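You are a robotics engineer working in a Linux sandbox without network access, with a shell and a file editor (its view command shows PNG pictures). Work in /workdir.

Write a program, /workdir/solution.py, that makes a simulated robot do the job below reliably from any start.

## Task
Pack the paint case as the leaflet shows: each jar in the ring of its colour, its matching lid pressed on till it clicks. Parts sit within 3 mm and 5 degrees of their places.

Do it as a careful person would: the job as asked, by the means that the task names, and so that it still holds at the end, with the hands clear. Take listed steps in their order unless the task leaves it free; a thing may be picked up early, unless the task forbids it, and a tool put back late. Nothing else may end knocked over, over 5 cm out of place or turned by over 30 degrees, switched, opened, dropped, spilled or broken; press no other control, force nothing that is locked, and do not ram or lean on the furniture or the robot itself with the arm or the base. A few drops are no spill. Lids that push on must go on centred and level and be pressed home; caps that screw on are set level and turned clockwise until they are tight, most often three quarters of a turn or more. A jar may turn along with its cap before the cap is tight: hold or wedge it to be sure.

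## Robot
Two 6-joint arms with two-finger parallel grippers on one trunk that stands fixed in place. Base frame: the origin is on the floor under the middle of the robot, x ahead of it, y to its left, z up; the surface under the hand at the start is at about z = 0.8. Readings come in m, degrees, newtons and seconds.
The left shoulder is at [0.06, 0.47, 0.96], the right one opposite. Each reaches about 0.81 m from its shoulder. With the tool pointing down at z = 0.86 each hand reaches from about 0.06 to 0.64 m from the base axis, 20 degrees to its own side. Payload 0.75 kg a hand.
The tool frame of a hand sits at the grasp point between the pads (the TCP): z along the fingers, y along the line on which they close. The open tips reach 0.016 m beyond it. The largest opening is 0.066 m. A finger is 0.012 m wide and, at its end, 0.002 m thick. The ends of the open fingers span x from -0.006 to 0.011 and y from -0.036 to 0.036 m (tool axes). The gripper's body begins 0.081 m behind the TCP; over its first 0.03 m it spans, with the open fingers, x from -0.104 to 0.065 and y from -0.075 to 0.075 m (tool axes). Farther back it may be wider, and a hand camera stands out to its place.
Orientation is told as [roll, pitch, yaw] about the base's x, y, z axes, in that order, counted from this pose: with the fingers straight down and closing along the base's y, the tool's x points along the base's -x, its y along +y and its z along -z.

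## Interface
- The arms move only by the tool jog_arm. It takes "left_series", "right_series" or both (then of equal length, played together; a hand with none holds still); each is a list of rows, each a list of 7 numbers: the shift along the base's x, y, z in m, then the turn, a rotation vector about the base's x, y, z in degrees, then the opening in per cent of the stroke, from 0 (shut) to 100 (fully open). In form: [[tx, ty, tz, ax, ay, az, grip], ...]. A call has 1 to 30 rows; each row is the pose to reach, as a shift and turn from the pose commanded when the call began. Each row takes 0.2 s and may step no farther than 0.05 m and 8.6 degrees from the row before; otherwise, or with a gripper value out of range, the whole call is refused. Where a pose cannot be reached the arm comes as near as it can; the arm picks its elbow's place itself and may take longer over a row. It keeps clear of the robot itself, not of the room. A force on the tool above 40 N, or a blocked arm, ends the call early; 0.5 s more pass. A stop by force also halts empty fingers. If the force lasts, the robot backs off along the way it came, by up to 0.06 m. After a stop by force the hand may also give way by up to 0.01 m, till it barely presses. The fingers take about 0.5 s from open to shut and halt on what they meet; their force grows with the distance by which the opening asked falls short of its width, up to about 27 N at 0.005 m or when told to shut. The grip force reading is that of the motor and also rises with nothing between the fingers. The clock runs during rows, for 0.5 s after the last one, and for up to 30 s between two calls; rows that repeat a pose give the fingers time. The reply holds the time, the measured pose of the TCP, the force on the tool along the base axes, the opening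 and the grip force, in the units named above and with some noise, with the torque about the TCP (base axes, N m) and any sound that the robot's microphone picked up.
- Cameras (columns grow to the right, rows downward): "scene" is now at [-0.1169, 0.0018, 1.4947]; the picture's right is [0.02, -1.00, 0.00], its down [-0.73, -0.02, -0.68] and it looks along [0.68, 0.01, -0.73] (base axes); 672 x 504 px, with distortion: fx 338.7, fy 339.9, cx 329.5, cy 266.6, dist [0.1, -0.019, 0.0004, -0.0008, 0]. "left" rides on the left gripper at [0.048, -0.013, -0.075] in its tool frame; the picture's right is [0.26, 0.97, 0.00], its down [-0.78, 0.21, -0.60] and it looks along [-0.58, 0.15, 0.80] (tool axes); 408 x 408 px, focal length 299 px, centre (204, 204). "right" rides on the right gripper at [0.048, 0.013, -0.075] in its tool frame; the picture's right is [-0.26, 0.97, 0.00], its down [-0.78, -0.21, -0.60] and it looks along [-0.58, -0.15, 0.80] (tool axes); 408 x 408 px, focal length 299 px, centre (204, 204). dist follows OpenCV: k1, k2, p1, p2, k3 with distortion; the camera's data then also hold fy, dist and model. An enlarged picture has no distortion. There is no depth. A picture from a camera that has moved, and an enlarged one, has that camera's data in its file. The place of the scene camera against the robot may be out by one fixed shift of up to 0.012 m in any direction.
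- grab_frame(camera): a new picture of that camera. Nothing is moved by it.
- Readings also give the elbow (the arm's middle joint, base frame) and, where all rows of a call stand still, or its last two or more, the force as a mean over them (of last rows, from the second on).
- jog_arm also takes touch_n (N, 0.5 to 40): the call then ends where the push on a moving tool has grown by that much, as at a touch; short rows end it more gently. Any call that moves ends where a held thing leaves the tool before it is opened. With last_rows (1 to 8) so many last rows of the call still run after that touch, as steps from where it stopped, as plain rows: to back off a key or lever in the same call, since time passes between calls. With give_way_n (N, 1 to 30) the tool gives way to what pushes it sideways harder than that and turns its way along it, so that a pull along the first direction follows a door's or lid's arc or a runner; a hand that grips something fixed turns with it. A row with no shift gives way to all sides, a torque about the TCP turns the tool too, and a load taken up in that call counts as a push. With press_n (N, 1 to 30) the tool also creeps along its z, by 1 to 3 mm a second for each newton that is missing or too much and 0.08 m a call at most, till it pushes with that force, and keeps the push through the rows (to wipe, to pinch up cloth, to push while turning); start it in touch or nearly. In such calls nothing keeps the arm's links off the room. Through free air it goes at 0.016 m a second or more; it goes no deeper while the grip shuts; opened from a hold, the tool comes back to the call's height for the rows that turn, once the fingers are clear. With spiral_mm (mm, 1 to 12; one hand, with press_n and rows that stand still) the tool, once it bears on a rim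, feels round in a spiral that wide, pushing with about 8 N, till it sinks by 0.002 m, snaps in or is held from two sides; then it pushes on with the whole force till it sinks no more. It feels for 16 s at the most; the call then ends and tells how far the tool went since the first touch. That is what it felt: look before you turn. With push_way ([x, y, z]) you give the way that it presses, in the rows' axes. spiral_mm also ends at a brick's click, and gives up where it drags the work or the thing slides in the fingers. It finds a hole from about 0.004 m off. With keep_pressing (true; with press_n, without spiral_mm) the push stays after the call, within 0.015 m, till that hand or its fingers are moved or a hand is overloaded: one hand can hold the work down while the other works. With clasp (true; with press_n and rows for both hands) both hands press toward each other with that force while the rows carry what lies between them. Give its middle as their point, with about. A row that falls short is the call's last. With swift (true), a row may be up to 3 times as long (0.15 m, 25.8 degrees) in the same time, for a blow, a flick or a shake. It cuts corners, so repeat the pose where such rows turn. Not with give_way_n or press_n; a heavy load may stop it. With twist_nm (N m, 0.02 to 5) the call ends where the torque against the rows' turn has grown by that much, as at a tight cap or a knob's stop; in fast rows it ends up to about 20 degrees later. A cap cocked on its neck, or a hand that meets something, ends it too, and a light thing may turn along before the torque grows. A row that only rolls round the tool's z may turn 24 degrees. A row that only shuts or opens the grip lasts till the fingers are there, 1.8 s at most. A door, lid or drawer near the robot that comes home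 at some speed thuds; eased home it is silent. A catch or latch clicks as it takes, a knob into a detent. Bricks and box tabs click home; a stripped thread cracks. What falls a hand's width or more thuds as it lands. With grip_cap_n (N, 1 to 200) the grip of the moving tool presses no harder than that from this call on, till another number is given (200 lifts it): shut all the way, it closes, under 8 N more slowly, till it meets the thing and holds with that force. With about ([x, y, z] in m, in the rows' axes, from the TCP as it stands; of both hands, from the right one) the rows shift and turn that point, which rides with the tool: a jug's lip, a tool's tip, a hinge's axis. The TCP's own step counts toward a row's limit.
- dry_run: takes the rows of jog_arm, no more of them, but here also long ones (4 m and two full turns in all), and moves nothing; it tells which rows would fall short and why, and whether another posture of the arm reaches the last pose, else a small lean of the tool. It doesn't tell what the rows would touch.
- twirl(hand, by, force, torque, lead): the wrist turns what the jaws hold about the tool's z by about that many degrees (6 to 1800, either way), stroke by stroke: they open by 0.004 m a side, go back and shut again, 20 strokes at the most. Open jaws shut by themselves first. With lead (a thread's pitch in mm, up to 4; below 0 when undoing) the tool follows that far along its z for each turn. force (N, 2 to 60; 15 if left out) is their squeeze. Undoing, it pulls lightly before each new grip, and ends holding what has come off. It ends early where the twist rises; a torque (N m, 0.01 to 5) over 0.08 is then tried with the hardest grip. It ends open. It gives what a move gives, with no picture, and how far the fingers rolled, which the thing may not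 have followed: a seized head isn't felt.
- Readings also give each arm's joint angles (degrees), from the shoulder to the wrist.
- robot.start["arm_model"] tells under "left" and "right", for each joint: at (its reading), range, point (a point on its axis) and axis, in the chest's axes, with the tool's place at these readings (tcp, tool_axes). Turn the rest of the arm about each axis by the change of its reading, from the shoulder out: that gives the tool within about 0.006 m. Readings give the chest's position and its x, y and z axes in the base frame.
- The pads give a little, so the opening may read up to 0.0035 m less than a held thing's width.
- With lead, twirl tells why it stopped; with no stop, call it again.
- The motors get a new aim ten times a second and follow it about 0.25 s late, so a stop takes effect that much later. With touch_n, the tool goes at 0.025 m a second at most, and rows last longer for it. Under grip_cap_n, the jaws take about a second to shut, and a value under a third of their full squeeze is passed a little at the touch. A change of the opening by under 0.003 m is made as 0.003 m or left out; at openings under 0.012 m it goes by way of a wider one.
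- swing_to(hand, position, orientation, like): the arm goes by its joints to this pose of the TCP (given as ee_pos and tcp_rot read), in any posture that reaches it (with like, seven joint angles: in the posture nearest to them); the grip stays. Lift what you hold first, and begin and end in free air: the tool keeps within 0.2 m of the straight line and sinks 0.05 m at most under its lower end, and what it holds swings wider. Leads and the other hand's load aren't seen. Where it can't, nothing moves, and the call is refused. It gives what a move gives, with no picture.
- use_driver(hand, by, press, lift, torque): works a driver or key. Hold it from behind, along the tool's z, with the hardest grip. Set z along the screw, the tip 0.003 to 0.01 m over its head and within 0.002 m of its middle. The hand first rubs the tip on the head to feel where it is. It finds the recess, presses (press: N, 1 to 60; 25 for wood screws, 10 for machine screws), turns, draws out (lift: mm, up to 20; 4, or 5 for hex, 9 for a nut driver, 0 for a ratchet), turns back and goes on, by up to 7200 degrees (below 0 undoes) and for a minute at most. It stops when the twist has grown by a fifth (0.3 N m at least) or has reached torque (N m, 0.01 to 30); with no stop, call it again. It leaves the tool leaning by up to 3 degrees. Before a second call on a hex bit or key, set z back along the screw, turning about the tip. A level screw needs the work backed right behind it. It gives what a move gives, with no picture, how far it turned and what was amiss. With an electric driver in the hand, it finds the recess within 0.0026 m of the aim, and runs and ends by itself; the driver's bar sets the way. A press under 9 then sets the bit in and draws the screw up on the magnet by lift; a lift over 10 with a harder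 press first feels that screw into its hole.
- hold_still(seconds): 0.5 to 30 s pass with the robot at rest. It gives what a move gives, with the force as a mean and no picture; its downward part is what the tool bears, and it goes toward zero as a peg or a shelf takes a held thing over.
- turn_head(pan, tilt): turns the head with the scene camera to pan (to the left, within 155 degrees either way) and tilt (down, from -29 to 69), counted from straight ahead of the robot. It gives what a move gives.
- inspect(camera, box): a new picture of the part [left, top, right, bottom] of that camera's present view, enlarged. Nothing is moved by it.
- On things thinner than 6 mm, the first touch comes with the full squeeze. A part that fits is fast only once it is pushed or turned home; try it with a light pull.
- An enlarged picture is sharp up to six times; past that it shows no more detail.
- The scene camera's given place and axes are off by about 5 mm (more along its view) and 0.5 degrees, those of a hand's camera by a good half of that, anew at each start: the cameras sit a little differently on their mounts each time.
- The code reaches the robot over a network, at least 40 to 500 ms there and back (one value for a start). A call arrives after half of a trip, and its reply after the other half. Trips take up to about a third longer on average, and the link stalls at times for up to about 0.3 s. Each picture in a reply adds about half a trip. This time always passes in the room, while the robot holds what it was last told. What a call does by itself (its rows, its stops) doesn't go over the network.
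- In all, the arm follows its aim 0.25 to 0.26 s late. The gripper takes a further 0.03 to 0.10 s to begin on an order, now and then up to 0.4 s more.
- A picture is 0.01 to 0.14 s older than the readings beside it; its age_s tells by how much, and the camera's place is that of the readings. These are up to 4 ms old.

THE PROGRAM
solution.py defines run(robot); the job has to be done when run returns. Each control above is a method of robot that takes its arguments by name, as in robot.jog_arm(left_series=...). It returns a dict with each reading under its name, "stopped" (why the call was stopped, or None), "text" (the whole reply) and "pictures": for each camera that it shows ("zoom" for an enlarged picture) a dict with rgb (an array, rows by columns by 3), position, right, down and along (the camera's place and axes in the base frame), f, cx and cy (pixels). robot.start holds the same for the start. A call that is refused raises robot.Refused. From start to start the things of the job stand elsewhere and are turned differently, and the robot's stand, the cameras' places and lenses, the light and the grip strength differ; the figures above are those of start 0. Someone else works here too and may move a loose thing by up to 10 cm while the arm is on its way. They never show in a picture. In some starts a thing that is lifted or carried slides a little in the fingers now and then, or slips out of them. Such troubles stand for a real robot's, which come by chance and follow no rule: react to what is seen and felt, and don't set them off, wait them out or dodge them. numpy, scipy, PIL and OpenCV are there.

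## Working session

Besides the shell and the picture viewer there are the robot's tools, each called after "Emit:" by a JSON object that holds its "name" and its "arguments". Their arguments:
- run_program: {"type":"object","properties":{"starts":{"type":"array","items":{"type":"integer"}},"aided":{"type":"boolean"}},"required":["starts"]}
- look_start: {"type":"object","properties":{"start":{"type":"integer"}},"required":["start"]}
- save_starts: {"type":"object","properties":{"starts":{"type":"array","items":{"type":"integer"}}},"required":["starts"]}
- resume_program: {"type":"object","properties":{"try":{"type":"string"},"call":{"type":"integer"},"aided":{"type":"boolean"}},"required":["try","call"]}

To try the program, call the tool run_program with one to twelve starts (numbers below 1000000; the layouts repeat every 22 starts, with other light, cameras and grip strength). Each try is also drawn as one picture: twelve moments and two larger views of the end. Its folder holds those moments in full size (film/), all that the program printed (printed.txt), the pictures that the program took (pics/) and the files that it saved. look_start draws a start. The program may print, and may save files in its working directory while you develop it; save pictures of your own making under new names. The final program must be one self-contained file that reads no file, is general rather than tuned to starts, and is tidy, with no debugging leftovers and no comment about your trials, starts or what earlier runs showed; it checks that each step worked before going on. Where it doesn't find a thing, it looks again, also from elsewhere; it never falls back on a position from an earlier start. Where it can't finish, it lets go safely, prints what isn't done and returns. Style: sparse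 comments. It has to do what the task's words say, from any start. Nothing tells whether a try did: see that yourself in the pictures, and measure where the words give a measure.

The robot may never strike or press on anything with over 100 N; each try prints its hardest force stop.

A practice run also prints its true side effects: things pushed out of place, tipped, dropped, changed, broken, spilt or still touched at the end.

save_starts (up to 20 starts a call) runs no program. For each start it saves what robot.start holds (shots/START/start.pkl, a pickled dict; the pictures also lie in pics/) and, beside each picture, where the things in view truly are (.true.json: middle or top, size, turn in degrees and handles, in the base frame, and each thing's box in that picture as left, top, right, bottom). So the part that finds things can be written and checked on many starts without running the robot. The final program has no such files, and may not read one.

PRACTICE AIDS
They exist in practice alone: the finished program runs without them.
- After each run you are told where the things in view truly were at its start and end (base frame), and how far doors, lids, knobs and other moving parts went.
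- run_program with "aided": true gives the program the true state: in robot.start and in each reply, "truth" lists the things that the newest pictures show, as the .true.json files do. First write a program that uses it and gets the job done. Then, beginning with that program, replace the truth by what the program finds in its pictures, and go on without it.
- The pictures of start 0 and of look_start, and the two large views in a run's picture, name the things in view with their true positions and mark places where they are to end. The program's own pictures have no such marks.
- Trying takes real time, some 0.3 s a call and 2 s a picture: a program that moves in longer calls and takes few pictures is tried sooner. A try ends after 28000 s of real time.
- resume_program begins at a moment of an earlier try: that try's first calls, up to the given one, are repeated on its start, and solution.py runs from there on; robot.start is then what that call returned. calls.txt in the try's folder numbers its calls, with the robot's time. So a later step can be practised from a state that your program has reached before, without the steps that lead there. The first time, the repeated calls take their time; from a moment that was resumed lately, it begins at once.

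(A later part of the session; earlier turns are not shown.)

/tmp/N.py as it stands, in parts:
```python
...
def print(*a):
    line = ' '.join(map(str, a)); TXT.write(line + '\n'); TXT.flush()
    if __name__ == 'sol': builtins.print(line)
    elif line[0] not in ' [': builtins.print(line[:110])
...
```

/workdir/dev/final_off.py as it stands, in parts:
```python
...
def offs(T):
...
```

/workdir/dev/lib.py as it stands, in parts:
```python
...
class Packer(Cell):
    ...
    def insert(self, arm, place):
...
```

Emit:
{"name": "run_program", "arguments": {"starts": [2033,2034,2035,2036,2037,2038,2039,2040,2041,2042,2043]}}

```text
start 2033: the program ran to its end; ended at 839 s after 585 calls; force stops 0; side effects: none; picture: runs/049_start2033/film.png
truly, at the start (base frame, m): beech paint case middle [0.36, -0.041, 0.817], turned -90.0 degrees; white pigment jar middle [0.383, 0.319, 0.831], turned -89.0 degrees; yellow pigment jar middle [0.472, 0.234, 0.831], turned -125.0 degrees; red pigment jar middle [0.451, 0.392, 0.831], turned -89.0 degrees; green pigment jar middle [0.457, 0.176, 0.831], turned -89.0 degrees; blue pigment jar middle [0.381, 0.391, 0.831], turned -89.0 degrees; black pigment jar middle [0.47, 0.313, 0.831], turned 171.0 degrees; pale divider middle [0.423, -0.311, 0.828], turned -90.0 degrees; dark divider middle [0.473, -0.311, 0.828], turned -90.0 degrees; teal stone muller middle [0.444, -0.436, 0.844], turned -90.0 degrees; brown binder bottle middle [0.294, -0.407, 0.851], turned 11.0 degrees; white mixing cup middle [0.377, -0.437, 0.836], turned -149.0 degrees; pink brush soap middle [0.367, -0.353, 0.837], turned 15.0 degrees; white jar lid middle [0.31, 0.415, 0.814], turned 94.0 degrees; yellow jar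 lid middle [0.315, 0.245, 0.814], turned -89.0 degrees; red jar lid middle [0.356, 0.181, 0.814], turned -94.0 degrees
truly, at the end (base frame, m): beech paint case middle [0.36, -0.041, 0.817], turned -90.0 degrees; white pigment jar middle [0.39, 0.08, 0.832], turned 122.0 degrees; yellow pigment jar middle [0.391, 0.022, 0.832], turned 163.0 degrees; red pigment jar middle [0.392, -0.036, 0.832], turned -138.0 degrees; green pigment jar middle [0.327, 0.079, 0.832], turned -109.0 degrees; blue pigment jar middle [0.328, 0.021, 0.832], turned -139.0 degrees; black pigment jar middle [0.328, -0.036, 0.832], turned 131.0 degrees; pale divider middle [0.361, -0.134, 0.829], turned -90.0 degrees; dark divider middle [0.36, -0.134, 0.829], turned -179.0 degrees; teal stone muller middle [0.396, -0.103, 0.845], turned -49.0 degrees; brown binder bottle middle [0.396, -0.165, 0.852], turned 42.0 degrees; white mixing cup middle [0.326, -0.103, 0.837], turned -99.0 degrees; pink brush soap middle [0.326, -0.165, 0.838], turned 90.0 degrees; white jar lid middle [0.39, 0.08, 0.852], turned 44.0 degrees; yellow jar lid middle [0.391, 0.022, 0.852], turned -31.0 degrees; red jar lid middle [0.392, -0.036, 0.852], turned -24.0 degrees
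the white jar is not to be seen
The case is packed.

start 2034: the program ran to its end; ended at 855 s after 578 calls; force stops 0; side effects: none; picture: runs/049_start2034/film.png
truly, at the start (base frame, m): beech paint case middle [0.402, -0.045, 0.817], turned -85.0 degrees; white pigment jar middle [0.383, 0.31, 0.831], turned 138.0 degrees; yellow pigment jar middle [0.459, 0.258, 0.831], turned -86.0 degrees; red pigment jar middle [0.478, 0.42, 0.831], turned -169.0 degrees; green pigment jar middle [0.464, 0.186, 0.831], turned -86.0 degrees; blue pigment jar middle [0.408, 0.395, 0.831], turned 8.0 degrees; black pigment jar middle [0.453, 0.329, 0.831], turned -86.0 degrees; pale divider middle [0.402, -0.328, 0.828], turned -92.0 degrees; dark divider middle [0.452, -0.33, 0.828], turned -92.0 degrees; teal stone muller middle [0.433, -0.468, 0.844], turned 106.0 degrees; brown binder bottle middle [0.331, -0.292, 0.851], turned -14.0 degrees; white mixing cup middle [0.275, -0.465, 0.836], turned 124.0 degrees; pink brush soap middle [0.286, -0.354, 0.837], turned -1.0 degrees; white jar lid middle [0.291, 0.42, 0.814], turned 100.0 degrees; yellow jar lid middle [0.319, 0.248, 0.814], turned -86.0 degrees; red jar lid middle [0.394, 0.181, 0.814], turned -86.0 degrees
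truly, at the end (base frame, m): beech paint case middle [0.402, -0.045, 0.817], turned -85.0 degrees; white pigment jar middle [0.423, 0.077, 0.832], turned 113.0 degrees; yellow pigment jar middle [0.428, 0.02, 0.832], turned -111.0 degrees; red pigment jar middle [0.433, -0.038, 0.832], turned 95.0 degrees; green pigment jar middle [0.359, 0.072, 0.832], turned -110.0 degrees; blue pigment jar middle [0.364, 0.014, 0.832], turned -37.0 degrees; black pigment jar middle [0.37, -0.044, 0.832], turned -110.0 degrees; pale divider middle [0.41, -0.139, 0.829], turned -85.0 degrees; dark divider middle [0.41, -0.138, 0.829], turned -175.0 degrees; teal stone muller middle [0.442, -0.104, 0.845], turned 171.0 degrees; brown binder bottle middle [0.448, -0.165, 0.852], turned -9.0 degrees; white mixing cup middle [0.374, -0.11, 0.837], turned 170.0 degrees; pink brush soap middle [0.378, -0.172, 0.838], turned 95.0 degrees; white jar lid middle [0.423, 0.077, 0.852], turned 58.0 degrees; yellow jar lid middle [0.428, 0.02, 0.852], turned -39.0 degrees; red jar lid middle [0.433, -0.038, 0.852], turned -139.0 degrees
The case is packed.

start 2035: the program ran to its end; ended at 1060 s after 674 calls; force stops 0; side effects: none; picture: runs/049_start2035/film.png
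truly, at the start (base frame, m): beech paint case middle [0.444, 0.008, 0.817], turned -91.0 degrees; white pigment jar middle [0.457, 0.381, 0.831], turned -3.0 degrees; yellow pigment jar middle [0.562, 0.304, 0.831], turned -155.0 degrees; red pigment jar middle [0.607, 0.428, 0.818], turned 74.0 degrees; green pigment jar middle [0.571, 0.24, 0.831], turned 162.0 degrees; blue pigment jar middle [0.513, 0.459, 0.831], turned -127.0 degrees; black pigment jar middle [0.54, 0.384, 0.831], turned -90.0 degrees; pale divider middle [0.502, -0.265, 0.828], turned -87.0 degrees; dark divider middle [0.552, -0.262, 0.828], turned -87.0 degrees; teal stone muller middle [0.502, -0.383, 0.844], turned 104.0 degrees; brown binder bottle middle [0.441, -0.212, 0.851], turned -76.0 degrees; white mixing cup middle [0.404, -0.486, 0.822], turned 176.0 degrees; pink brush soap middle [0.388, -0.285, 0.837], turned -115.0 degrees; white jar lid middle [0.406, 0.503, 0.812], turned 35.0 degrees; yellow jar lid middle [0.36, 0.284, 0.812], turned 47.0 degrees; red jar lid middle [0.47, 0.24, 0.814], turned -90.0 degrees
truly, at the end (base frame, m): beech paint case middle [0.444, 0.008, 0.817], turned -91.0 degrees; white pigment jar middle [0.476, 0.128, 0.832], turned -43.0 degrees; yellow pigment jar middle [0.477, 0.069, 0.832], turned 173.0 degrees; red pigment jar middle [0.475, 0.012, 0.832], turned 37.0 degrees; green pigment jar middle [0.412, 0.128, 0.832], turned 142.0 degrees; blue pigment jar middle [0.411, 0.07, 0.832], turned -178.0 degrees; black pigment jar middle [0.411, 0.012, 0.832], turned -140.0 degrees; pale divider middle [0.443, -0.086, 0.829], turned -90.0 degrees; dark divider middle [0.442, -0.085, 0.829], turned 180.0 degrees; teal stone muller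 middle [0.477, -0.055, 0.845], turned 133.0 degrees; brown binder bottle middle [0.477, -0.115, 0.852], turned -67.0 degrees; white mixing cup middle [0.408, -0.053, 0.837], turned -123.0 degrees; pink brush soap middle [0.407, -0.115, 0.838], turned -91.0 degrees; white jar lid middle [0.476, 0.128, 0.852], turned -99.0 degrees; yellow jar lid middle [0.477, 0.069, 0.852], turned -132.0 degrees; red jar lid middle [0.475, 0.012, 0.852], turned -140.0 degrees
The case is packed.

start 2036: the program ran to its end; ended at 1051 s after 613 calls; force stops 0; side effects: none; picture: runs/049_start2036/film.png
truly, at the start (base frame, m): beech paint case middle [0.396, -0.039, 0.817], turned -78.0 degrees; white pigment jar middle [0.375, 0.339, 0.831], turned -91.0 degrees; yellow pigment jar middle [0.444, 0.266, 0.831], turned -91.0 degrees; red pigment jar middle [0.455, 0.441, 0.831], turned 172.0 degrees; green pigment jar middle [0.46, 0.178, 0.831], turned 133.0 degrees; blue pigment jar middle [0.362, 0.431, 0.831], turned 67.0 degrees; black pigment jar middle [0.445, 0.338, 0.831], turned -91.0 degrees; pale divider middle [0.414, -0.326, 0.828], turned -88.0 degrees; dark divider middle [0.464, -0.324, 0.828], turned -88.0 degrees; teal stone muller middle [0.393, -0.48, 0.844], turned -33.0 degrees; brown binder bottle middle [0.333, -0.278, 0.851], turned -88.0 degrees; white mixing cup middle [0.316, -0.481, 0.836], turned 114.0 degrees; pink brush soap middle [0.312, -0.388, 0.837], turned 177.0 degrees; white jar lid middle [0.307, 0.413, 0.814], turned -91.0 degrees; yellow jar lid middle [0.265, 0.286, 0.812], turned -13.0 degrees; red jar lid middle [0.353, 0.213, 0.814], turned 16.0 degrees
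truly, at the end (base frame, m): beech paint case middle [0.396, -0.039, 0.817], turned -78.0 degrees; white pigment jar middle [0.401, 0.085, 0.832], turned -119.0 degrees; yellow pigment jar middle [0.414, 0.028, 0.832], turned -119.0 degrees; red pigment jar middle [0.426, -0.028, 0.832], turned 156.0 degrees; green pigment jar middle [0.34, 0.072, 0.832], turned 115.0 degrees; blue pigment jar middle [0.351, 0.015, 0.832], turned 18.0 degrees; black pigment jar middle [0.364, -0.042, 0.832], turned -90.0 degrees; pale divider middle [0.415, -0.13, 0.829], turned -78.0 degrees; dark divider middle [0.415, -0.13, 0.829], turned -168.0 degrees; teal stone muller middle [0.442, -0.093, 0.845], turned -30.0 degrees; brown binder bottle middle [0.457, -0.152, 0.852], turned -76.0 degrees; white mixing cup middle [0.375, -0.107, 0.837], turned 176.0 degrees; pink brush soap middle [0.387, -0.168, 0.838], turned -78.0 degrees; white jar lid middle [0.401, 0.085, 0.852], turned -139.0 degrees; yellow jar lid middle [0.414, 0.028, 0.852], turned 109.0 degrees; red jar lid middle [0.426, -0.028, 0.852], turned 98.0 degrees
the black jar is caught on the way down
The case is packed.

start 2037: the program ran to its end; ended at 1137 s after 676 calls; force stops 0; side effects: none; picture: runs/049_start2037/film.png
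truly, at the start (base frame, m): beech paint case middle [0.456, -0.048, 0.817], turned -88.0 degrees; white pigment jar middle [0.466, 0.356, 0.831], turned -112.0 degrees; yellow pigment jar middle [0.618, 0.3, 0.818], turned -86.0 degrees; red pigment jar middle [0.537, 0.437, 0.831], turned 33.0 degrees; green pigment jar middle [0.606, 0.198, 0.818], turned -92.0 degrees; blue pigment jar middle [0.462, 0.434, 0.831], turned -2.0 degrees; black pigment jar middle [0.531, 0.351, 0.831], turned -79.0 degrees; pale divider middle [0.5, -0.325, 0.828], turned -90.0 degrees; dark divider middle [0.55, -0.325, 0.828], turned -90.0 degrees; teal stone muller middle [0.533, -0.5, 0.841], turned -141.0 degrees; brown binder bottle middle [0.398, -0.348, 0.851], turned -134.0 degrees; white mixing cup middle [0.351, -0.464, 0.832], turned -126.0 degrees; pink brush soap middle [0.351, -0.279, 0.834], turned 103.0 degrees; white jar lid middle [0.391, 0.449, 0.813], turned 133.0 degrees; yellow jar lid middle [0.39, 0.28, 0.814], turned -173.0 degrees; red jar lid middle [0.47, 0.19, 0.814], turned -90.0 degrees
truly, at the end (base frame, m): beech paint case middle [0.456, -0.047, 0.817], turned -88.0 degrees; white pigment jar middle [0.483, 0.074, 0.832], turned -129.0 degrees; yellow pigment jar middle [0.485, 0.016, 0.832], turned -98.0 degrees; red pigment jar middle [0.487, -0.042, 0.832], turned -54.0 degrees; green pigment jar middle [0.419, 0.071, 0.832], turned -131.0 degrees; blue pigment jar middle [0.421, 0.014, 0.832], turned -58.0 degrees; black pigment jar middle [0.423, -0.044, 0.832], turned -98.0 degrees; pale divider middle [0.459, -0.141, 0.829], turned -88.0 degrees; dark divider middle [0.459, -0.141, 0.829], turned -178.0 degrees; teal stone muller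 middle [0.493, -0.107, 0.845], turned -25.0 degrees; brown binder bottle middle [0.496, -0.17, 0.852], turned -91.0 degrees; white mixing cup middle [0.424, -0.11, 0.837], turned -5.0 degrees; pink brush soap middle [0.425, -0.173, 0.838], turned -178.0 degrees; white jar lid middle [0.483, 0.074, 0.852], turned 7.0 degrees; yellow jar lid middle [0.485, 0.016, 0.852], turned -141.0 degrees; red jar lid middle [0.487, -0.042, 0.852], turned -155.0 degrees
The case is packed.

start 2038: the program ran to its end; ended at 1047 s after 617 calls; force stops 0; side effects: none; picture: runs/049_start2038/film.png
truly, at the start (base frame, m): beech paint case middle [0.369, -0.138, 0.817], turned -92.0 degrees; white pigment jar middle [0.398, 0.234, 0.831], turned -95.0 degrees; yellow pigment jar middle [0.461, 0.156, 0.831], turned -95.0 degrees; red pigment jar middle [0.475, 0.316, 0.831], turned 171.0 degrees; green pigment jar middle [0.459, 0.068, 0.831], turned -144.0 degrees; blue pigment jar middle [0.404, 0.306, 0.831], turned -95.0 degrees; black pigment jar middle [0.461, 0.255, 0.831], turned -77.0 degrees; pale divider middle [0.407, -0.434, 0.828], turned -93.0 degrees; dark divider middle [0.457, -0.436, 0.828], turned -93.0 degrees; teal stone muller middle [0.458, -0.58, 0.844], turned -145.0 degrees; brown binder bottle middle [0.349, -0.398, 0.851], turned 61.0 degrees; white mixing cup middle [0.384, -0.542, 0.836], turned 59.0 degrees; pink brush soap middle [0.295, -0.498, 0.837], turned 152.0 degrees; white jar lid middle [0.335, 0.312, 0.814], turned -95.0 degrees; yellow jar lid middle [0.322, 0.169, 0.814], turned -95.0 degrees; red jar lid middle [0.39, 0.104, 0.814], turned -98.0 degrees
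truly, at the end (base frame, m): beech paint case middle [0.369, -0.138, 0.817], turned -92.0 degrees; white pigment jar middle [0.404, -0.018, 0.832], turned -105.0 degrees; yellow pigment jar middle [0.402, -0.077, 0.832], turned -111.0 degrees; red pigment jar middle [0.401, -0.135, 0.832], turned 170.0 degrees; green pigment jar middle [0.341, -0.016, 0.832], turned -167.0 degrees; blue pigment jar middle [0.339, -0.075, 0.832], turned -117.0 degrees; black pigment jar middle [0.337, -0.132, 0.832], turned -149.0 degrees; pale divider middle [0.366, -0.231, 0.829], turned -92.0 degrees; dark divider middle [0.365, -0.231, 0.829], turned 178.0 degrees; teal stone muller middle [0.4, -0.201, 0.845], turned -97.0 degrees; brown binder bottle middle [0.4, -0.263, 0.852], turned 80.0 degrees; white mixing cup middle [0.332, -0.198, 0.837], turned 128.0 degrees; pink brush soap middle [0.33, -0.261, 0.838], turned -93.0 degrees; white jar lid middle [0.404, -0.018, 0.852], turned -36.0 degrees; yellow jar lid middle [0.402, -0.077, 0.852], turned -67.0 degrees; red jar lid middle [0.401, -0.135, 0.852], turned -118.0 degrees
The case is packed.

start 2039: the program ran to its end; ended at 1312 s after 722 calls; force stops 0; side effects: none; picture: runs/049_start2039/film.png
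truly, at the start (base frame, m): beech paint case middle [0.53, 0.06, 0.817], turned -90.0 degrees; white pigment jar middle [0.52, 0.434, 0.831], turned -90.0 degrees; yellow pigment jar middle [0.59, 0.362, 0.831], turned -90.0 degrees; red pigment jar middle [0.611, 0.52, 0.831], turned 60.0 degrees; green pigment jar middle [0.59, 0.29, 0.831], turned -90.0 degrees; blue pigment jar middle [0.503, 0.527, 0.831], turned 89.0 degrees; black pigment jar middle [0.572, 0.421, 0.831], turned -79.0 degrees; pale divider middle [0.555, -0.224, 0.828], turned -89.0 degrees; dark divider middle [0.605, -0.223, 0.828], turned -89.0 degrees; teal stone muller middle [0.536, -0.402, 0.84], turned -6.0 degrees; brown binder bottle middle [0.44, -0.14, 0.851], turned 10.0 degrees; white mixing cup middle [0.458, -0.373, 0.836], turned 89.0 degrees; pink brush soap middle [0.452, -0.253, 0.837], turned 118.0 degrees; white jar lid middle [0.45, 0.506, 0.814], turned -90.0 degrees; yellow jar lid middle [0.422, 0.36, 0.814], turned 57.0 degrees; red jar lid middle [0.521, 0.26, 0.814], turned 1.0 degrees
truly, at the end (base frame, m): beech paint case middle [0.53, 0.06, 0.817], turned -90.0 degrees; white pigment jar middle [0.561, 0.18, 0.832], turned -122.0 degrees; yellow pigment jar middle [0.561, 0.122, 0.832], turned -108.0 degrees; red pigment jar middle [0.561, 0.064, 0.832], turned 10.0 degrees; green pigment jar middle [0.498, 0.181, 0.832], turned -110.0 degrees; blue pigment jar middle [0.497, 0.122, 0.832], turned 37.0 degrees; black pigment jar middle [0.498, 0.064, 0.832], turned -117.0 degrees; pale divider middle [0.529, -0.034, 0.829], turned -90.0 degrees; dark divider middle [0.529, -0.033, 0.829], turned 180.0 degrees; teal stone muller middle [0.563, -0.001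, 0.845], turned 115.0 degrees; brown binder bottle middle [0.566, -0.063, 0.852], turned 41.0 degrees; white mixing cup middle [0.495, -0.002, 0.837], turned 159.0 degrees; pink brush soap middle [0.494, -0.063, 0.838], turned -180.0 degrees; white jar lid middle [0.561, 0.18, 0.852], turned -160.0 degrees; yellow jar lid middle [0.561, 0.122, 0.852], turned 137.0 degrees; red jar lid middle [0.561, 0.064, 0.852], turned 9.0 degrees
the black lid is not where it was
The case is packed.

start 2040: the program ran to its end; ended at 971 s after 634 calls; force stops 0; side effects: none; picture: runs/049_start2040/film.png
truly, at the start (base frame, m): beech paint case middle [0.342, -0.077, 0.817], turned -91.0 degrees; white pigment jar middle [0.387, 0.311, 0.831], turned 149.0 degrees; yellow pigment jar middle [0.46, 0.231, 0.831], turned -79.0 degrees; red pigment jar middle [0.504, 0.384, 0.827], turned -49.0 degrees; green pigment jar middle [0.43, 0.149, 0.831], turned -94.0 degrees; blue pigment jar middle [0.39, 0.388, 0.831], turned 52.0 degrees; black pigment jar middle [0.44, 0.293, 0.831], turned -94.0 degrees; pale divider middle [0.4, -0.375, 0.828], turned -90.0 degrees; dark divider middle [0.45, -0.375, 0.828], turned -90.0 degrees; teal stone muller middle [0.462, -0.493, 0.844], turned 55.0 degrees; brown binder bottle middle [0.383, -0.52, 0.851], turned -82.0 degrees; white mixing cup middle [0.249, -0.337, 0.832], turned -70.0 degrees; pink brush soap middle [0.268, -0.456, 0.837], turned -24.0 degrees; white jar lid middle [0.268, 0.373, 0.813], turned -10.0 degrees; yellow jar lid middle [0.277, 0.245, 0.814], turned -105.0 degrees; red jar lid middle [0.36, 0.154, 0.814], turned -94.0 degrees
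truly, at the end (base frame, m): beech paint case middle [0.342, -0.076, 0.817], turned -91.0 degrees; white pigment jar middle [0.376, 0.044, 0.832], turned 128.0 degrees; yellow pigment jar middle [0.375, -0.015, 0.832], turned -109.0 degrees; red pigment jar middle [0.374, -0.073, 0.832], turned -16.0 degrees; green pigment jar middle [0.312, 0.045, 0.832], turned -115.0 degrees; blue pigment jar middle [0.311, -0.014, 0.832], turned 21.0 degrees; black pigment jar middle [0.31, -0.072, 0.832], turned -114.0 degrees; pale divider middle [0.34, -0.17, 0.829], turned -91.0 degrees; dark divider middle [0.34, -0.17, 0.829], turned 179.0 degrees; teal stone muller middle [0.376, -0.139, 0.845], turned 104.0 degrees; brown binder bottle middle [0.375, -0.202, 0.852], turned -33.0 degrees; white mixing cup middle [0.306, -0.139, 0.837], turned -20.0 degrees; pink brush soap middle [0.305, -0.201, 0.838], turned 89.0 degrees; white jar lid middle [0.376, 0.044, 0.852], turned -156.0 degrees; yellow jar lid middle [0.375, -0.015, 0.852], turned -44.0 degrees; red jar lid middle [0.374, -0.073, 0.852], turned -6.0 degrees
the soap has to be taken in another way
the soap has to be taken in another way
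The case is packed.

start 2041: the program ran to its end; ended at 1021 s after 650 calls; force stops 0; side effects: none; picture: runs/049_start2041/film.png
truly, at the start (base frame, m): beech paint case middle [0.407, 0.055, 0.817], turned -89.0 degrees; white pigment jar middle [0.369, 0.458, 0.831], turned 115.0 degrees; yellow pigment jar middle [0.441, 0.368, 0.831], turned -93.0 degrees; red pigment jar middle [0.456, 0.531, 0.831], turned -179.0 degrees; green pigment jar middle [0.504, 0.272, 0.818], turned -95.0 degrees; blue pigment jar middle [0.387, 0.531, 0.831], turned -165.0 degrees; black pigment jar middle [0.429, 0.435, 0.831], turned 58.0 degrees; pale divider middle [0.408, -0.227, 0.828], turned -97.0 degrees; dark divider middle [0.457, -0.233, 0.828], turned -97.0 degrees; teal stone muller middle [0.436, -0.391, 0.844], turned 6.0 degrees; brown binder bottle middle [0.369, -0.154, 0.851], turned 113.0 degrees; white mixing cup middle [0.331, -0.361, 0.836], turned -36.0 degrees; pink brush soap middle [0.343, -0.26, 0.837], turned 115.0 degrees; white jar lid middle [0.289, 0.519, 0.814], turned -35.0 degrees; yellow jar lid middle [0.262, 0.37, 0.813], turned 131.0 degrees; red jar lid middle [0.381, 0.27, 0.814], turned -15.0 degrees
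truly, at the end (base frame, m): beech paint case middle [0.407, 0.055, 0.817], turned -89.0 degrees; white pigment jar middle [0.436, 0.176, 0.832], turned 76.0 degrees; yellow pigment jar middle [0.438, 0.118, 0.832], turned -119.0 degrees; red pigment jar middle [0.439, 0.06, 0.832], turned 122.0 degrees; green pigment jar middle [0.373, 0.175, 0.832], turned 160.0 degrees; blue pigment jar middle [0.373, 0.117, 0.832], turned 135.0 degrees; black pigment jar middle [0.374, 0.059, 0.832], turned 61.0 degrees; pale divider middle [0.408, -0.038, 0.829], turned -89.0 degrees; dark divider middle [0.408, -0.038, 0.829], turned -179.0 degrees; teal stone muller middle [0.441, -0.007, 0.845], turned 77.0 degrees; brown binder bottle middle [0.444, -0.068, 0.852], turned 114.0 degrees; white mixing cup middle [0.373, -0.007, 0.837], turned -5.0 degrees; pink brush soap middle [0.374, -0.069, 0.838], turned -179.0 degrees; white jar lid middle [0.436, 0.176, 0.852], turned -110.0 degrees; yellow jar lid middle [0.438, 0.118, 0.852], turned 171.0 degrees; red jar lid middle [0.439, 0.06, 0.852], turned 46.0 degrees
the left arm was stopped: stopped in row 6 (left hand): the held thing left the tool; the commanded pose is now the measured one
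The case is packed.

start 2042: the program ran to its end; ended at 1108 s after 729 calls; force stops 0; side effects: none; picture: runs/049_start2042/film.png
truly, at the start (base frame, m): beech paint case middle [0.378, -0.009, 0.817], turned -81.0 degrees; white pigment jar middle [0.37, 0.384, 0.831], turned -90.0 degrees; yellow pigment jar middle [0.44, 0.312, 0.831], turned -90.0 degrees; red pigment jar middle [0.44, 0.456, 0.831], turned -90.0 degrees; green pigment jar middle [0.455, 0.238, 0.831], turned 154.0 degrees; blue pigment jar middle [0.37, 0.456, 0.831], turned -90.0 degrees; black pigment jar middle [0.457, 0.375, 0.831], turned -173.0 degrees; pale divider middle [0.416, -0.297, 0.828], turned -94.0 degrees; dark divider middle [0.466, -0.3, 0.828], turned -94.0 degrees; teal stone muller middle [0.388, -0.425, 0.844], turned -80.0 degrees; brown binder bottle middle [0.363, -0.226, 0.851], turned -18.0 degrees; white mixing cup middle [0.293, -0.376, 0.836], turned -167.0 degrees; pink brush soap middle [0.27, -0.299, 0.834], turned 169.0 degrees; white jar lid middle [0.308, 0.463, 0.814], turned -125.0 degrees; yellow jar lid middle [0.256, 0.312, 0.811], turned 157.0 degrees; red jar lid middle [0.378, 0.2, 0.814], turned -97.0 degrees
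truly, at the end (base frame, m): beech paint case middle [0.378, -0.008, 0.817], turned -81.0 degrees; white pigment jar middle [0.39, 0.116, 0.832], turned -119.0 degrees; yellow pigment jar middle [0.399, 0.059, 0.832], turned -119.0 degrees; red pigment jar middle [0.408, 0.001, 0.832], turned -141.0 degrees; green pigment jar middle [0.327, 0.105, 0.832], turned 133.0 degrees; blue pigment jar middle [0.336, 0.048, 0.832], turned -141.0 degrees; black pigment jar middle [0.345, -0.009, 0.832], turned 146.0 degrees; pale divider middle [0.392, -0.101, 0.829], turned -81.0 degrees; dark divider middle [0.392, -0.101, 0.829], turned -171.0 degrees; teal stone muller middle [0.422, -0.064, 0.845], turned -31.0 degrees; brown binder bottle middle [0.432, -0.126, 0.852], turned 10.0 degrees; white mixing cup middle [0.354, -0.075, 0.837], turned -118.0 degrees; pink brush soap middle [0.363, -0.136, 0.838], turned -81.0 degrees; white jar lid middle [0.39, 0.116, 0.852], turned -167.0 degrees; yellow jar lid middle [0.399, 0.059, 0.852], turned -65.0 degrees; red jar lid middle [0.408, 0.001, 0.852], turned -54.0 degrees
Not done: bottle

start 2043: the program ran to its end; ended at 1167 s after 784 calls; force stops 0; side effects: none; picture: runs/049_start2043/film.png
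truly, at the start (base frame, m): beech paint case middle [0.533, -0.095, 0.817], turned -89.0 degrees; white pigment jar middle [0.47, 0.284, 0.831], turned -90.0 degrees; yellow pigment jar middle [0.54, 0.212, 0.831], turned -90.0 degrees; red pigment jar middle [0.557, 0.379, 0.831], turned -116.0 degrees; green pigment jar middle [0.546, 0.108, 0.831], turned 119.0 degrees; blue pigment jar middle [0.47, 0.356, 0.831], turned -90.0 degrees; black pigment jar middle [0.611, 0.322, 0.818], turned 94.0 degrees; pale divider middle [0.506, -0.376, 0.828], turned -84.0 degrees; dark divider middle [0.556, -0.37, 0.828], turned -84.0 degrees; teal stone muller middle [0.511, -0.488, 0.844], turned -118.0 degrees; brown binder bottle middle [0.408, -0.317, 0.851], turned -26.0 degrees; white mixing cup middle [0.423, -0.528, 0.836], turned -102.0 degrees; pink brush soap middle [0.415, -0.407, 0.837], turned 21.0 degrees; white jar lid middle [0.397, 0.378, 0.814], turned -85.0 degrees; yellow jar lid middle [0.363, 0.201, 0.813], turned -73.0 degrees; red jar lid middle [0.47, 0.14, 0.814], turned -90.0 degrees
truly, at the end (base frame, m): beech paint case middle [0.533, -0.095, 0.817], turned -89.0 degrees; white pigment jar middle [0.564, 0.026, 0.832], turned -59.0 degrees; yellow pigment jar middle [0.564, -0.033, 0.832], turned -149.0 degrees; red pigment jar middle [0.565, -0.091, 0.832], turned -154.0 degrees; green pigment jar middle [0.5, 0.025, 0.832], turned 109.0 degrees; blue pigment jar middle [0.501, -0.034, 0.832], turned -78.0 degrees; black pigment jar middle [0.501, -0.092, 0.832], turned 92.0 degrees; pale divider middle [0.534, -0.189, 0.829], turned -89.0 degrees; dark divider middle [0.534, -0.189, 0.829], turned -179.0 degrees; teal stone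 muller middle [0.569, -0.157, 0.845], turned -4.0 degrees; brown binder bottle middle [0.57, -0.219, 0.852], turned -15.0 degrees; white mixing cup middle [0.498, -0.159, 0.837], turned -151.0 degrees; pink brush soap middle [0.499, -0.219, 0.838], turned 90.0 degrees; white jar lid middle [0.564, 0.026, 0.852], turned -33.0 degrees; yellow jar lid middle [0.564, -0.033, 0.852], turned 59.0 degrees; red jar lid middle [0.565, -0.091, 0.852], turned -114.0 degrees
the muller is not where it was
The case is packed.
```

```bash
cd /workdir && ls runs/049_start2042 | head; ls runs/049_start2042/pics | tail -30; tail -60 runs/049_start2042/calls.txt | cut -c1-160; cat dev/final_off.py | head -40; cat dev/endpic.py
```

```text
calls.txt
film
film.png
pics
printed.txt
solution.py
739_right.json
739_right.png
741_right.json
741_right.png
747_right.json
747_right.png
750_right.json
750_right.png
751_zoom.json
751_zoom.png
753_right.json
753_right.png
754_zoom.json
754_zoom.png
762_right.json
762_right.png
765_right.json
765_right.png
767_zoom.json
767_zoom.png
769_left.json
769_left.png
772_right.json
772_right.png
774_zoom.json
774_zoom.png
776_left.json
776_left.png
780_right.json
780_right.png
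670 991.5 s jog_arm
671 993.3 s jog_arm
672 995.1 s jog_arm
673 996.4 s jog_arm
674 997.4 s jog_arm
675 998.4 s jog_arm
676 998.5 s grab_frame
677 1000.7 s jog_arm
678 1003.1 s jog_arm
679 1003.2 s grab_frame
680 1008.1 s jog_arm
681 1008.2 s inspect
682 1013.7 s jog_arm
683 1013.8 s grab_frame
684 1019.1 s jog_arm
685 1023.2 s jog_arm
686 1023.3 s grab_frame
687 1027.8 s jog_arm
688 1032.6 s jog_arm
689 1032.7 s grab_frame
690 1034.4 s jog_arm
691 1034.5 s grab_frame
692 1035.9 s jog_arm
693 1037.1 s jog_arm
694 1038.3 s jog_arm
695 1039.5 s jog_arm
696 1042.1 s jog_arm
697 1042.2 s grab_frame
698 1045.2 s jog_arm
699 1045.6 s grab_frame
700 1046.0 s inspect
701 1048.2 s jog_arm
702 1048.3 s grab_frame
703 1048.7 s inspect
704 1050.9 s jog_arm
705 1052.3 s jog_arm
706 1054.1 s jog_arm
707 1055.9 s jog_arm
708 1057.2 s jog_arm
709 1058.2 s jog_arm
710 1059.2 s jog_arm
711 1059.3 s grab_frame
712 1061.1 s jog_arm
713 1063.5 s jog_arm
714 1063.6 s grab_frame
715 1068.4 s jog_arm
716 1068.5 s inspect
717 1073.9 s jog_arm
718 1074.0 s grab_frame
719 1079.4 s jog_arm
720 1083.5 s jog_arm
721 1083.6 s grab_frame
722 1088.1 s jog_arm
723 1088.2 s inspect
724 1093.9 s jog_arm
725 1094.0 s grab_frame
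726 1099.4 s jog_arm
727 1103.4 s jog_arm
728 1103.5 s grab_frame
729 1107.9 s jog_arm
"final true offsets of tools over aided runs: case pose is refined from jars and dividers"
import sys,glob,pickle,numpy as np,os
np.set_printoptions(precision=1,suppress=True,linewidth=170)
G={'white pigment jar':(-120,32),'yellow pigment jar':(-62,32),'red pigment jar':(-4,32),'green pigment jar':(-120,-32),'blue pigment jar':(-62,-32),'black pigment jar':(-4,-32),'pale divider':(93,0),'dark divider':(93,0),'beech paint case':(0,0)}
TOOLS={'teal stone muller':(62,35),'brown binder bottle':(124,35),'white mixing cup':(62,-35),'pink brush soap':(124,-35)}
def offs(T):
    c=T['beech paint case']; best=None
    for a in np.radians(c['yaw']+np.linspace(-.5,.5,21)):
        R=np.array([[np.cos(a),np.sin(a)],[-np.sin(a),np.cos(a)]])
        e=np.array([R@(np.array(T[n]['centre'][:2])-c['centre'][:2])*1e3-g for n,g in G.items()])
        m=np.clip(e.mean(0),-.4,.4); s=((e-m)**2).sum()
        if best is None or s<best[0]: best=s,R,m
    s,R,m=best
    return np.array([R@(np.array(T[n]['centre'][:2])-c['centre'][:2])*1e3-g-m for n,g in TOOLS.items()]),(s/9)**.5
if __name__=='__main__':
    A=[]
    for f in sorted(sum([glob.glob(f'/workdir/runs/{k}_*/log.pkl') for k in sys.argv[1:]],[])):
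        T={}
        for name,k,r in pickle.load(open(f,'rb')):
            for t in r.get('truth',[]): T[t['name']]=t
        if len(T)<13: continue
        o,s=offs(T)
        if s>3 or abs(o).max()>8: continue
        A.append(o); print(f.split('/')[-2],*o,f'{s:.1f}',np.hypot(*o.T).max().round(1))
    A=np.array(A); print('mean',*A.mean(0)); print('sd',*A.std(0)); print(np.sort(np.hypot(A[...,0],A[...,1]).ravel())[-12:])
import sys,glob,os,cv2,numpy as np
ims=[]
for run in sys.argv[1:]:
    fs=sorted(glob.glob(f'/workdir/runs/{run}/pics/*_zoom.png'),key=lambda f:int(os.path.basename(f).split('_')[0]))
    im=cv2.imread(fs[-1]); h,w=im.shape[:2]; im=im[int(h*.22):int(h*.80),int(w*.06):int(w*.94)]
    im=cv2.resize(im,(960,int(960*im.shape[0]/im.shape[1])),interpolation=cv2.INTER_CUBIC)
    cv2.putText(im,run,(4,20),0,.7,(0,255,255),2); ims.append(im)
if len(ims)%2: ims.append(ims[0]*0)
cv2.imwrite('/tmp/m.jpg',np.vstack([np.hstack(ims[i:i+2]) for i in range(0,len(ims),2)]),[1,92])
```

View /workdir/runs/049_start2042/film.png

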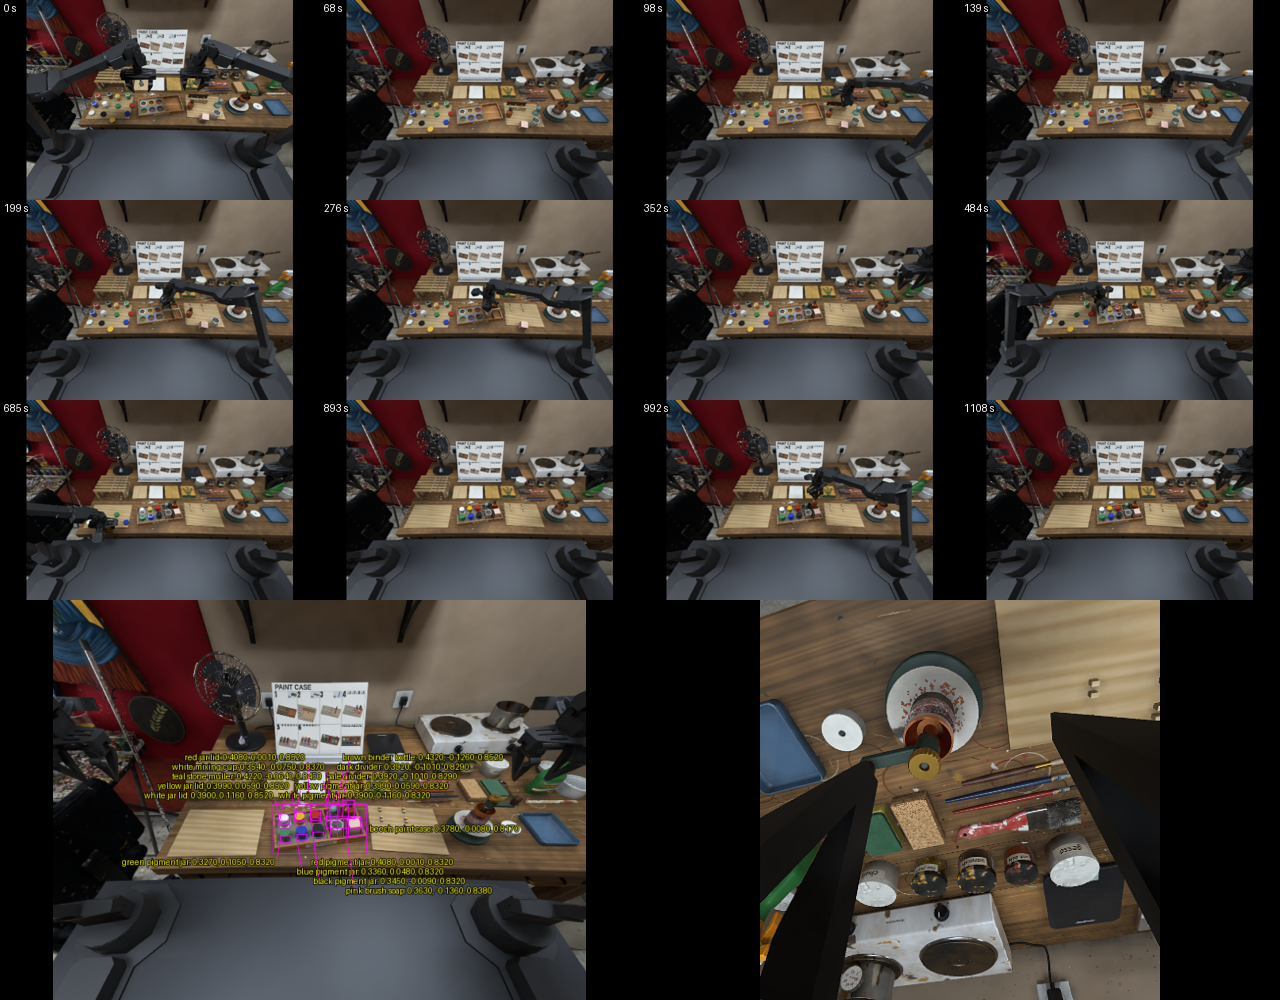

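```bash
cd /workdir && cat > /tmp/ends049.txt <<'EOF'
2033 0.36 -0.041 -90 | 0.39 0.08 0.391 0.022 0.392 -0.036 0.327 0.079 0.328 0.021 0.328 -0.036 0.361 -0.134 0.36 -0.134 0.396 -0.103 0.396 -0.165 0.326 -0.103 0.326 -0.165
2034 0.402 -0.045 -85 | 0.423 0.077 0.428 0.02 0.433 -0.038 0.359 0.072 0.364 0.014 0.37 -0.044 0.41 -0.139 0.41 -0.138 0.442 -0.104 0.448 -0.165 0.374 -0.11 0.378 -0.172
2035 0.444 0.008 -91 | 0.476 0.128 0.477 0.069 0.475 0.012 0.412 0.128 0.411 0.07 0.411 0.012 0.443 -0.086 0.442 -0.085 0.477 -0.055 0.477 -0.115 0.408 -0.053 0.407 -0.115
2036 0.396 -0.039 -78 | 0.401 0.085 0.414 0.028 0.426 -0.028 0.34 0.072 0.351 0.015 0.364 -0.042 0.415 -0.13 0.415 -0.13 0.442 -0.093 0.457 -0.152 0.375 -0.107 0.387 -0.168
2037 0.456 -0.047 -88 | 0.483 0.074 0.485 0.016 0.487 -0.042 0.419 0.071 0.421 0.014 0.423 -0.044 0.459 -0.141 0.459 -0.141 0.493 -0.107 0.496 -0.17 0.424 -0.11 0.425 -0.173
2038 0.369 -0.138 -92 | 0.404 -0.018 0.402 -0.077 0.401 -0.135 0.341 -0.016 0.339 -0.075 0.337 -0.132 0.366 -0.231 0.365 -0.231 0.4 -0.201 0.4 -0.263 0.332 -0.198 0.33 -0.261
2039 0.53 0.06 -90 | 0.561 0.18 0.561 0.122 0.561 0.064 0.498 0.181 0.497 0.122 0.498 0.064 0.529 -0.034 0.529 -0.033 0.563 -0.001 0.566 -0.063 0.495 -0.002 0.494 -0.063
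2040 0.342 -0.076 -91 | 0.376 0.044 0.375 -0.015 0.374 -0.073 0.312 0.045 0.311 -0.014 0.31 -0.072 0.34 -0.17 0.34 -0.17 0.376 -0.139 0.375 -0.202 0.306 -0.139 0.305 -0.201
2041 0.407 0.055 -89 | 0.436 0.176 0.438 0.118 0.439 0.06 0.373 0.175 0.373 0.117 0.374 0.059 0.408 -0.038 0.408 -0.038 0.441 -0.007 0.444 -0.068 0.373 -0.007 0.374 -0.069
2042 0.378 -0.008 -81 | 0.39 0.116 0.399 0.059 0.408 0.001 0.327 0.105 0.336 0.048 0.345 -0.009 0.392 -0.101 0.392 -0.101 0.422 -0.064 0.432 -0.126 0.354 -0.075 0.363 -0.136
2043 0.533 -0.095 -89 | 0.564 0.026 0.564 -0.033 0.565 -0.091 0.5 0.025 0.501 -0.034 0.501 -0.092 0.534 -0.189 0.534 -0.189 0.569 -0.157 0.57 -0.219 0.498 -0.159 0.499 -0.219
EOF
cat > dev/ends.py <<'EOF'
import sys,numpy as np
sys.path.insert(0,'/workdir/dev'); from final_off import *
names=list(G)[:8]+list(TOOLS)
for l in open(sys.argv[1]):
    a,b=l.split('|'); s,x,y,yaw=a.split(); v=np.array(b.split(),float).reshape(-1,2)
    T={n:dict(centre=p) for n,p in zip(names,v)}; T['beech paint case']=dict(centre=np.array([x,y],float),yaw=float(yaw))
    o,r=offs(T); print(s,*o,'tools',np.hypot(*o.T),f'rms rest {r:.1f}')
EOF
python3 dev/ends.py /tmp/ends049.txt; python3 dev/endpic.py 049_start20{33,34,35,36,37,38}; cp /tmp/m.jpg /tmp/m1.jpg; python3 dev/endpic.py 049_start20{39,40,41,42,43}; cp /tmp/m.jpg /tmp/m2.jpg
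```

```text
2033 [0.7 0.6] [0.7 0.1] [0.1 0.6] [0.1 0.1] tools [0.9 0.7 0.6 0.1] rms rest 0.6
2034 [ 0.2 -0.1] [-0.5  0.4] [0.1 1.6] [0.2 0.1] tools [0.2 0.7 1.6 0.3] rms rest 0.6
2035 [ 0.5 -1.1] [-1.5 -0.5] [-0.9 -0.1] [-0.9 -0.5] tools [1.2 1.6 0.9 1.1] rms rest 0.8
2036 [ 0.5 -1. ] [-0.6  1.3] [0.2 0.5] [ 0.3 -0.5] tools [1.1 1.4 0.6 0.6] rms rest 0.5
2037 [-0.9  0.1] [0.1 0.6] [-0.6  1. ] [ 0.4 -0.4] tools [0.9 0.7 1.2 0.6] rms rest 0.6
2038 [ 0.3 -1.6] [0.3 0.4] [-0.5  0.3] [0.5 0.3] tools [1.7 0.5 0.6 0.6] rms rest 0.7
2039 [-1.  -1.5] [-1.   1.5] [0.  0.5] [-1.  -0.5] tools [1.9 1.8 0.5 1.1] rms rest 0.7
2040 [0.  0.3] [1.  0.5] [1.3 0.3] [1.3 0.4] tools [0.3 1.1 1.4 1.4] rms rest 0.6
2041 [ 0.9 -1.6] [-0.1  0.4] [-0.2  0.4] [-0.2  0.3] tools [1.9 0.4 0.4 0.4] rms rest 0.5
2042 [ 0.2 -0. ] [1.  0.1] [0.3 1.1] [-0.1  0.3] tools [0.2 1.  1.1 0.4] rms rest 0.7
2043 [0.  0.3] [0.  0.7] [ 1.3 -0.7] [-0.7 -0.3] tools [0.3 0.7 1.5 0.7] rms rest 0.6
```

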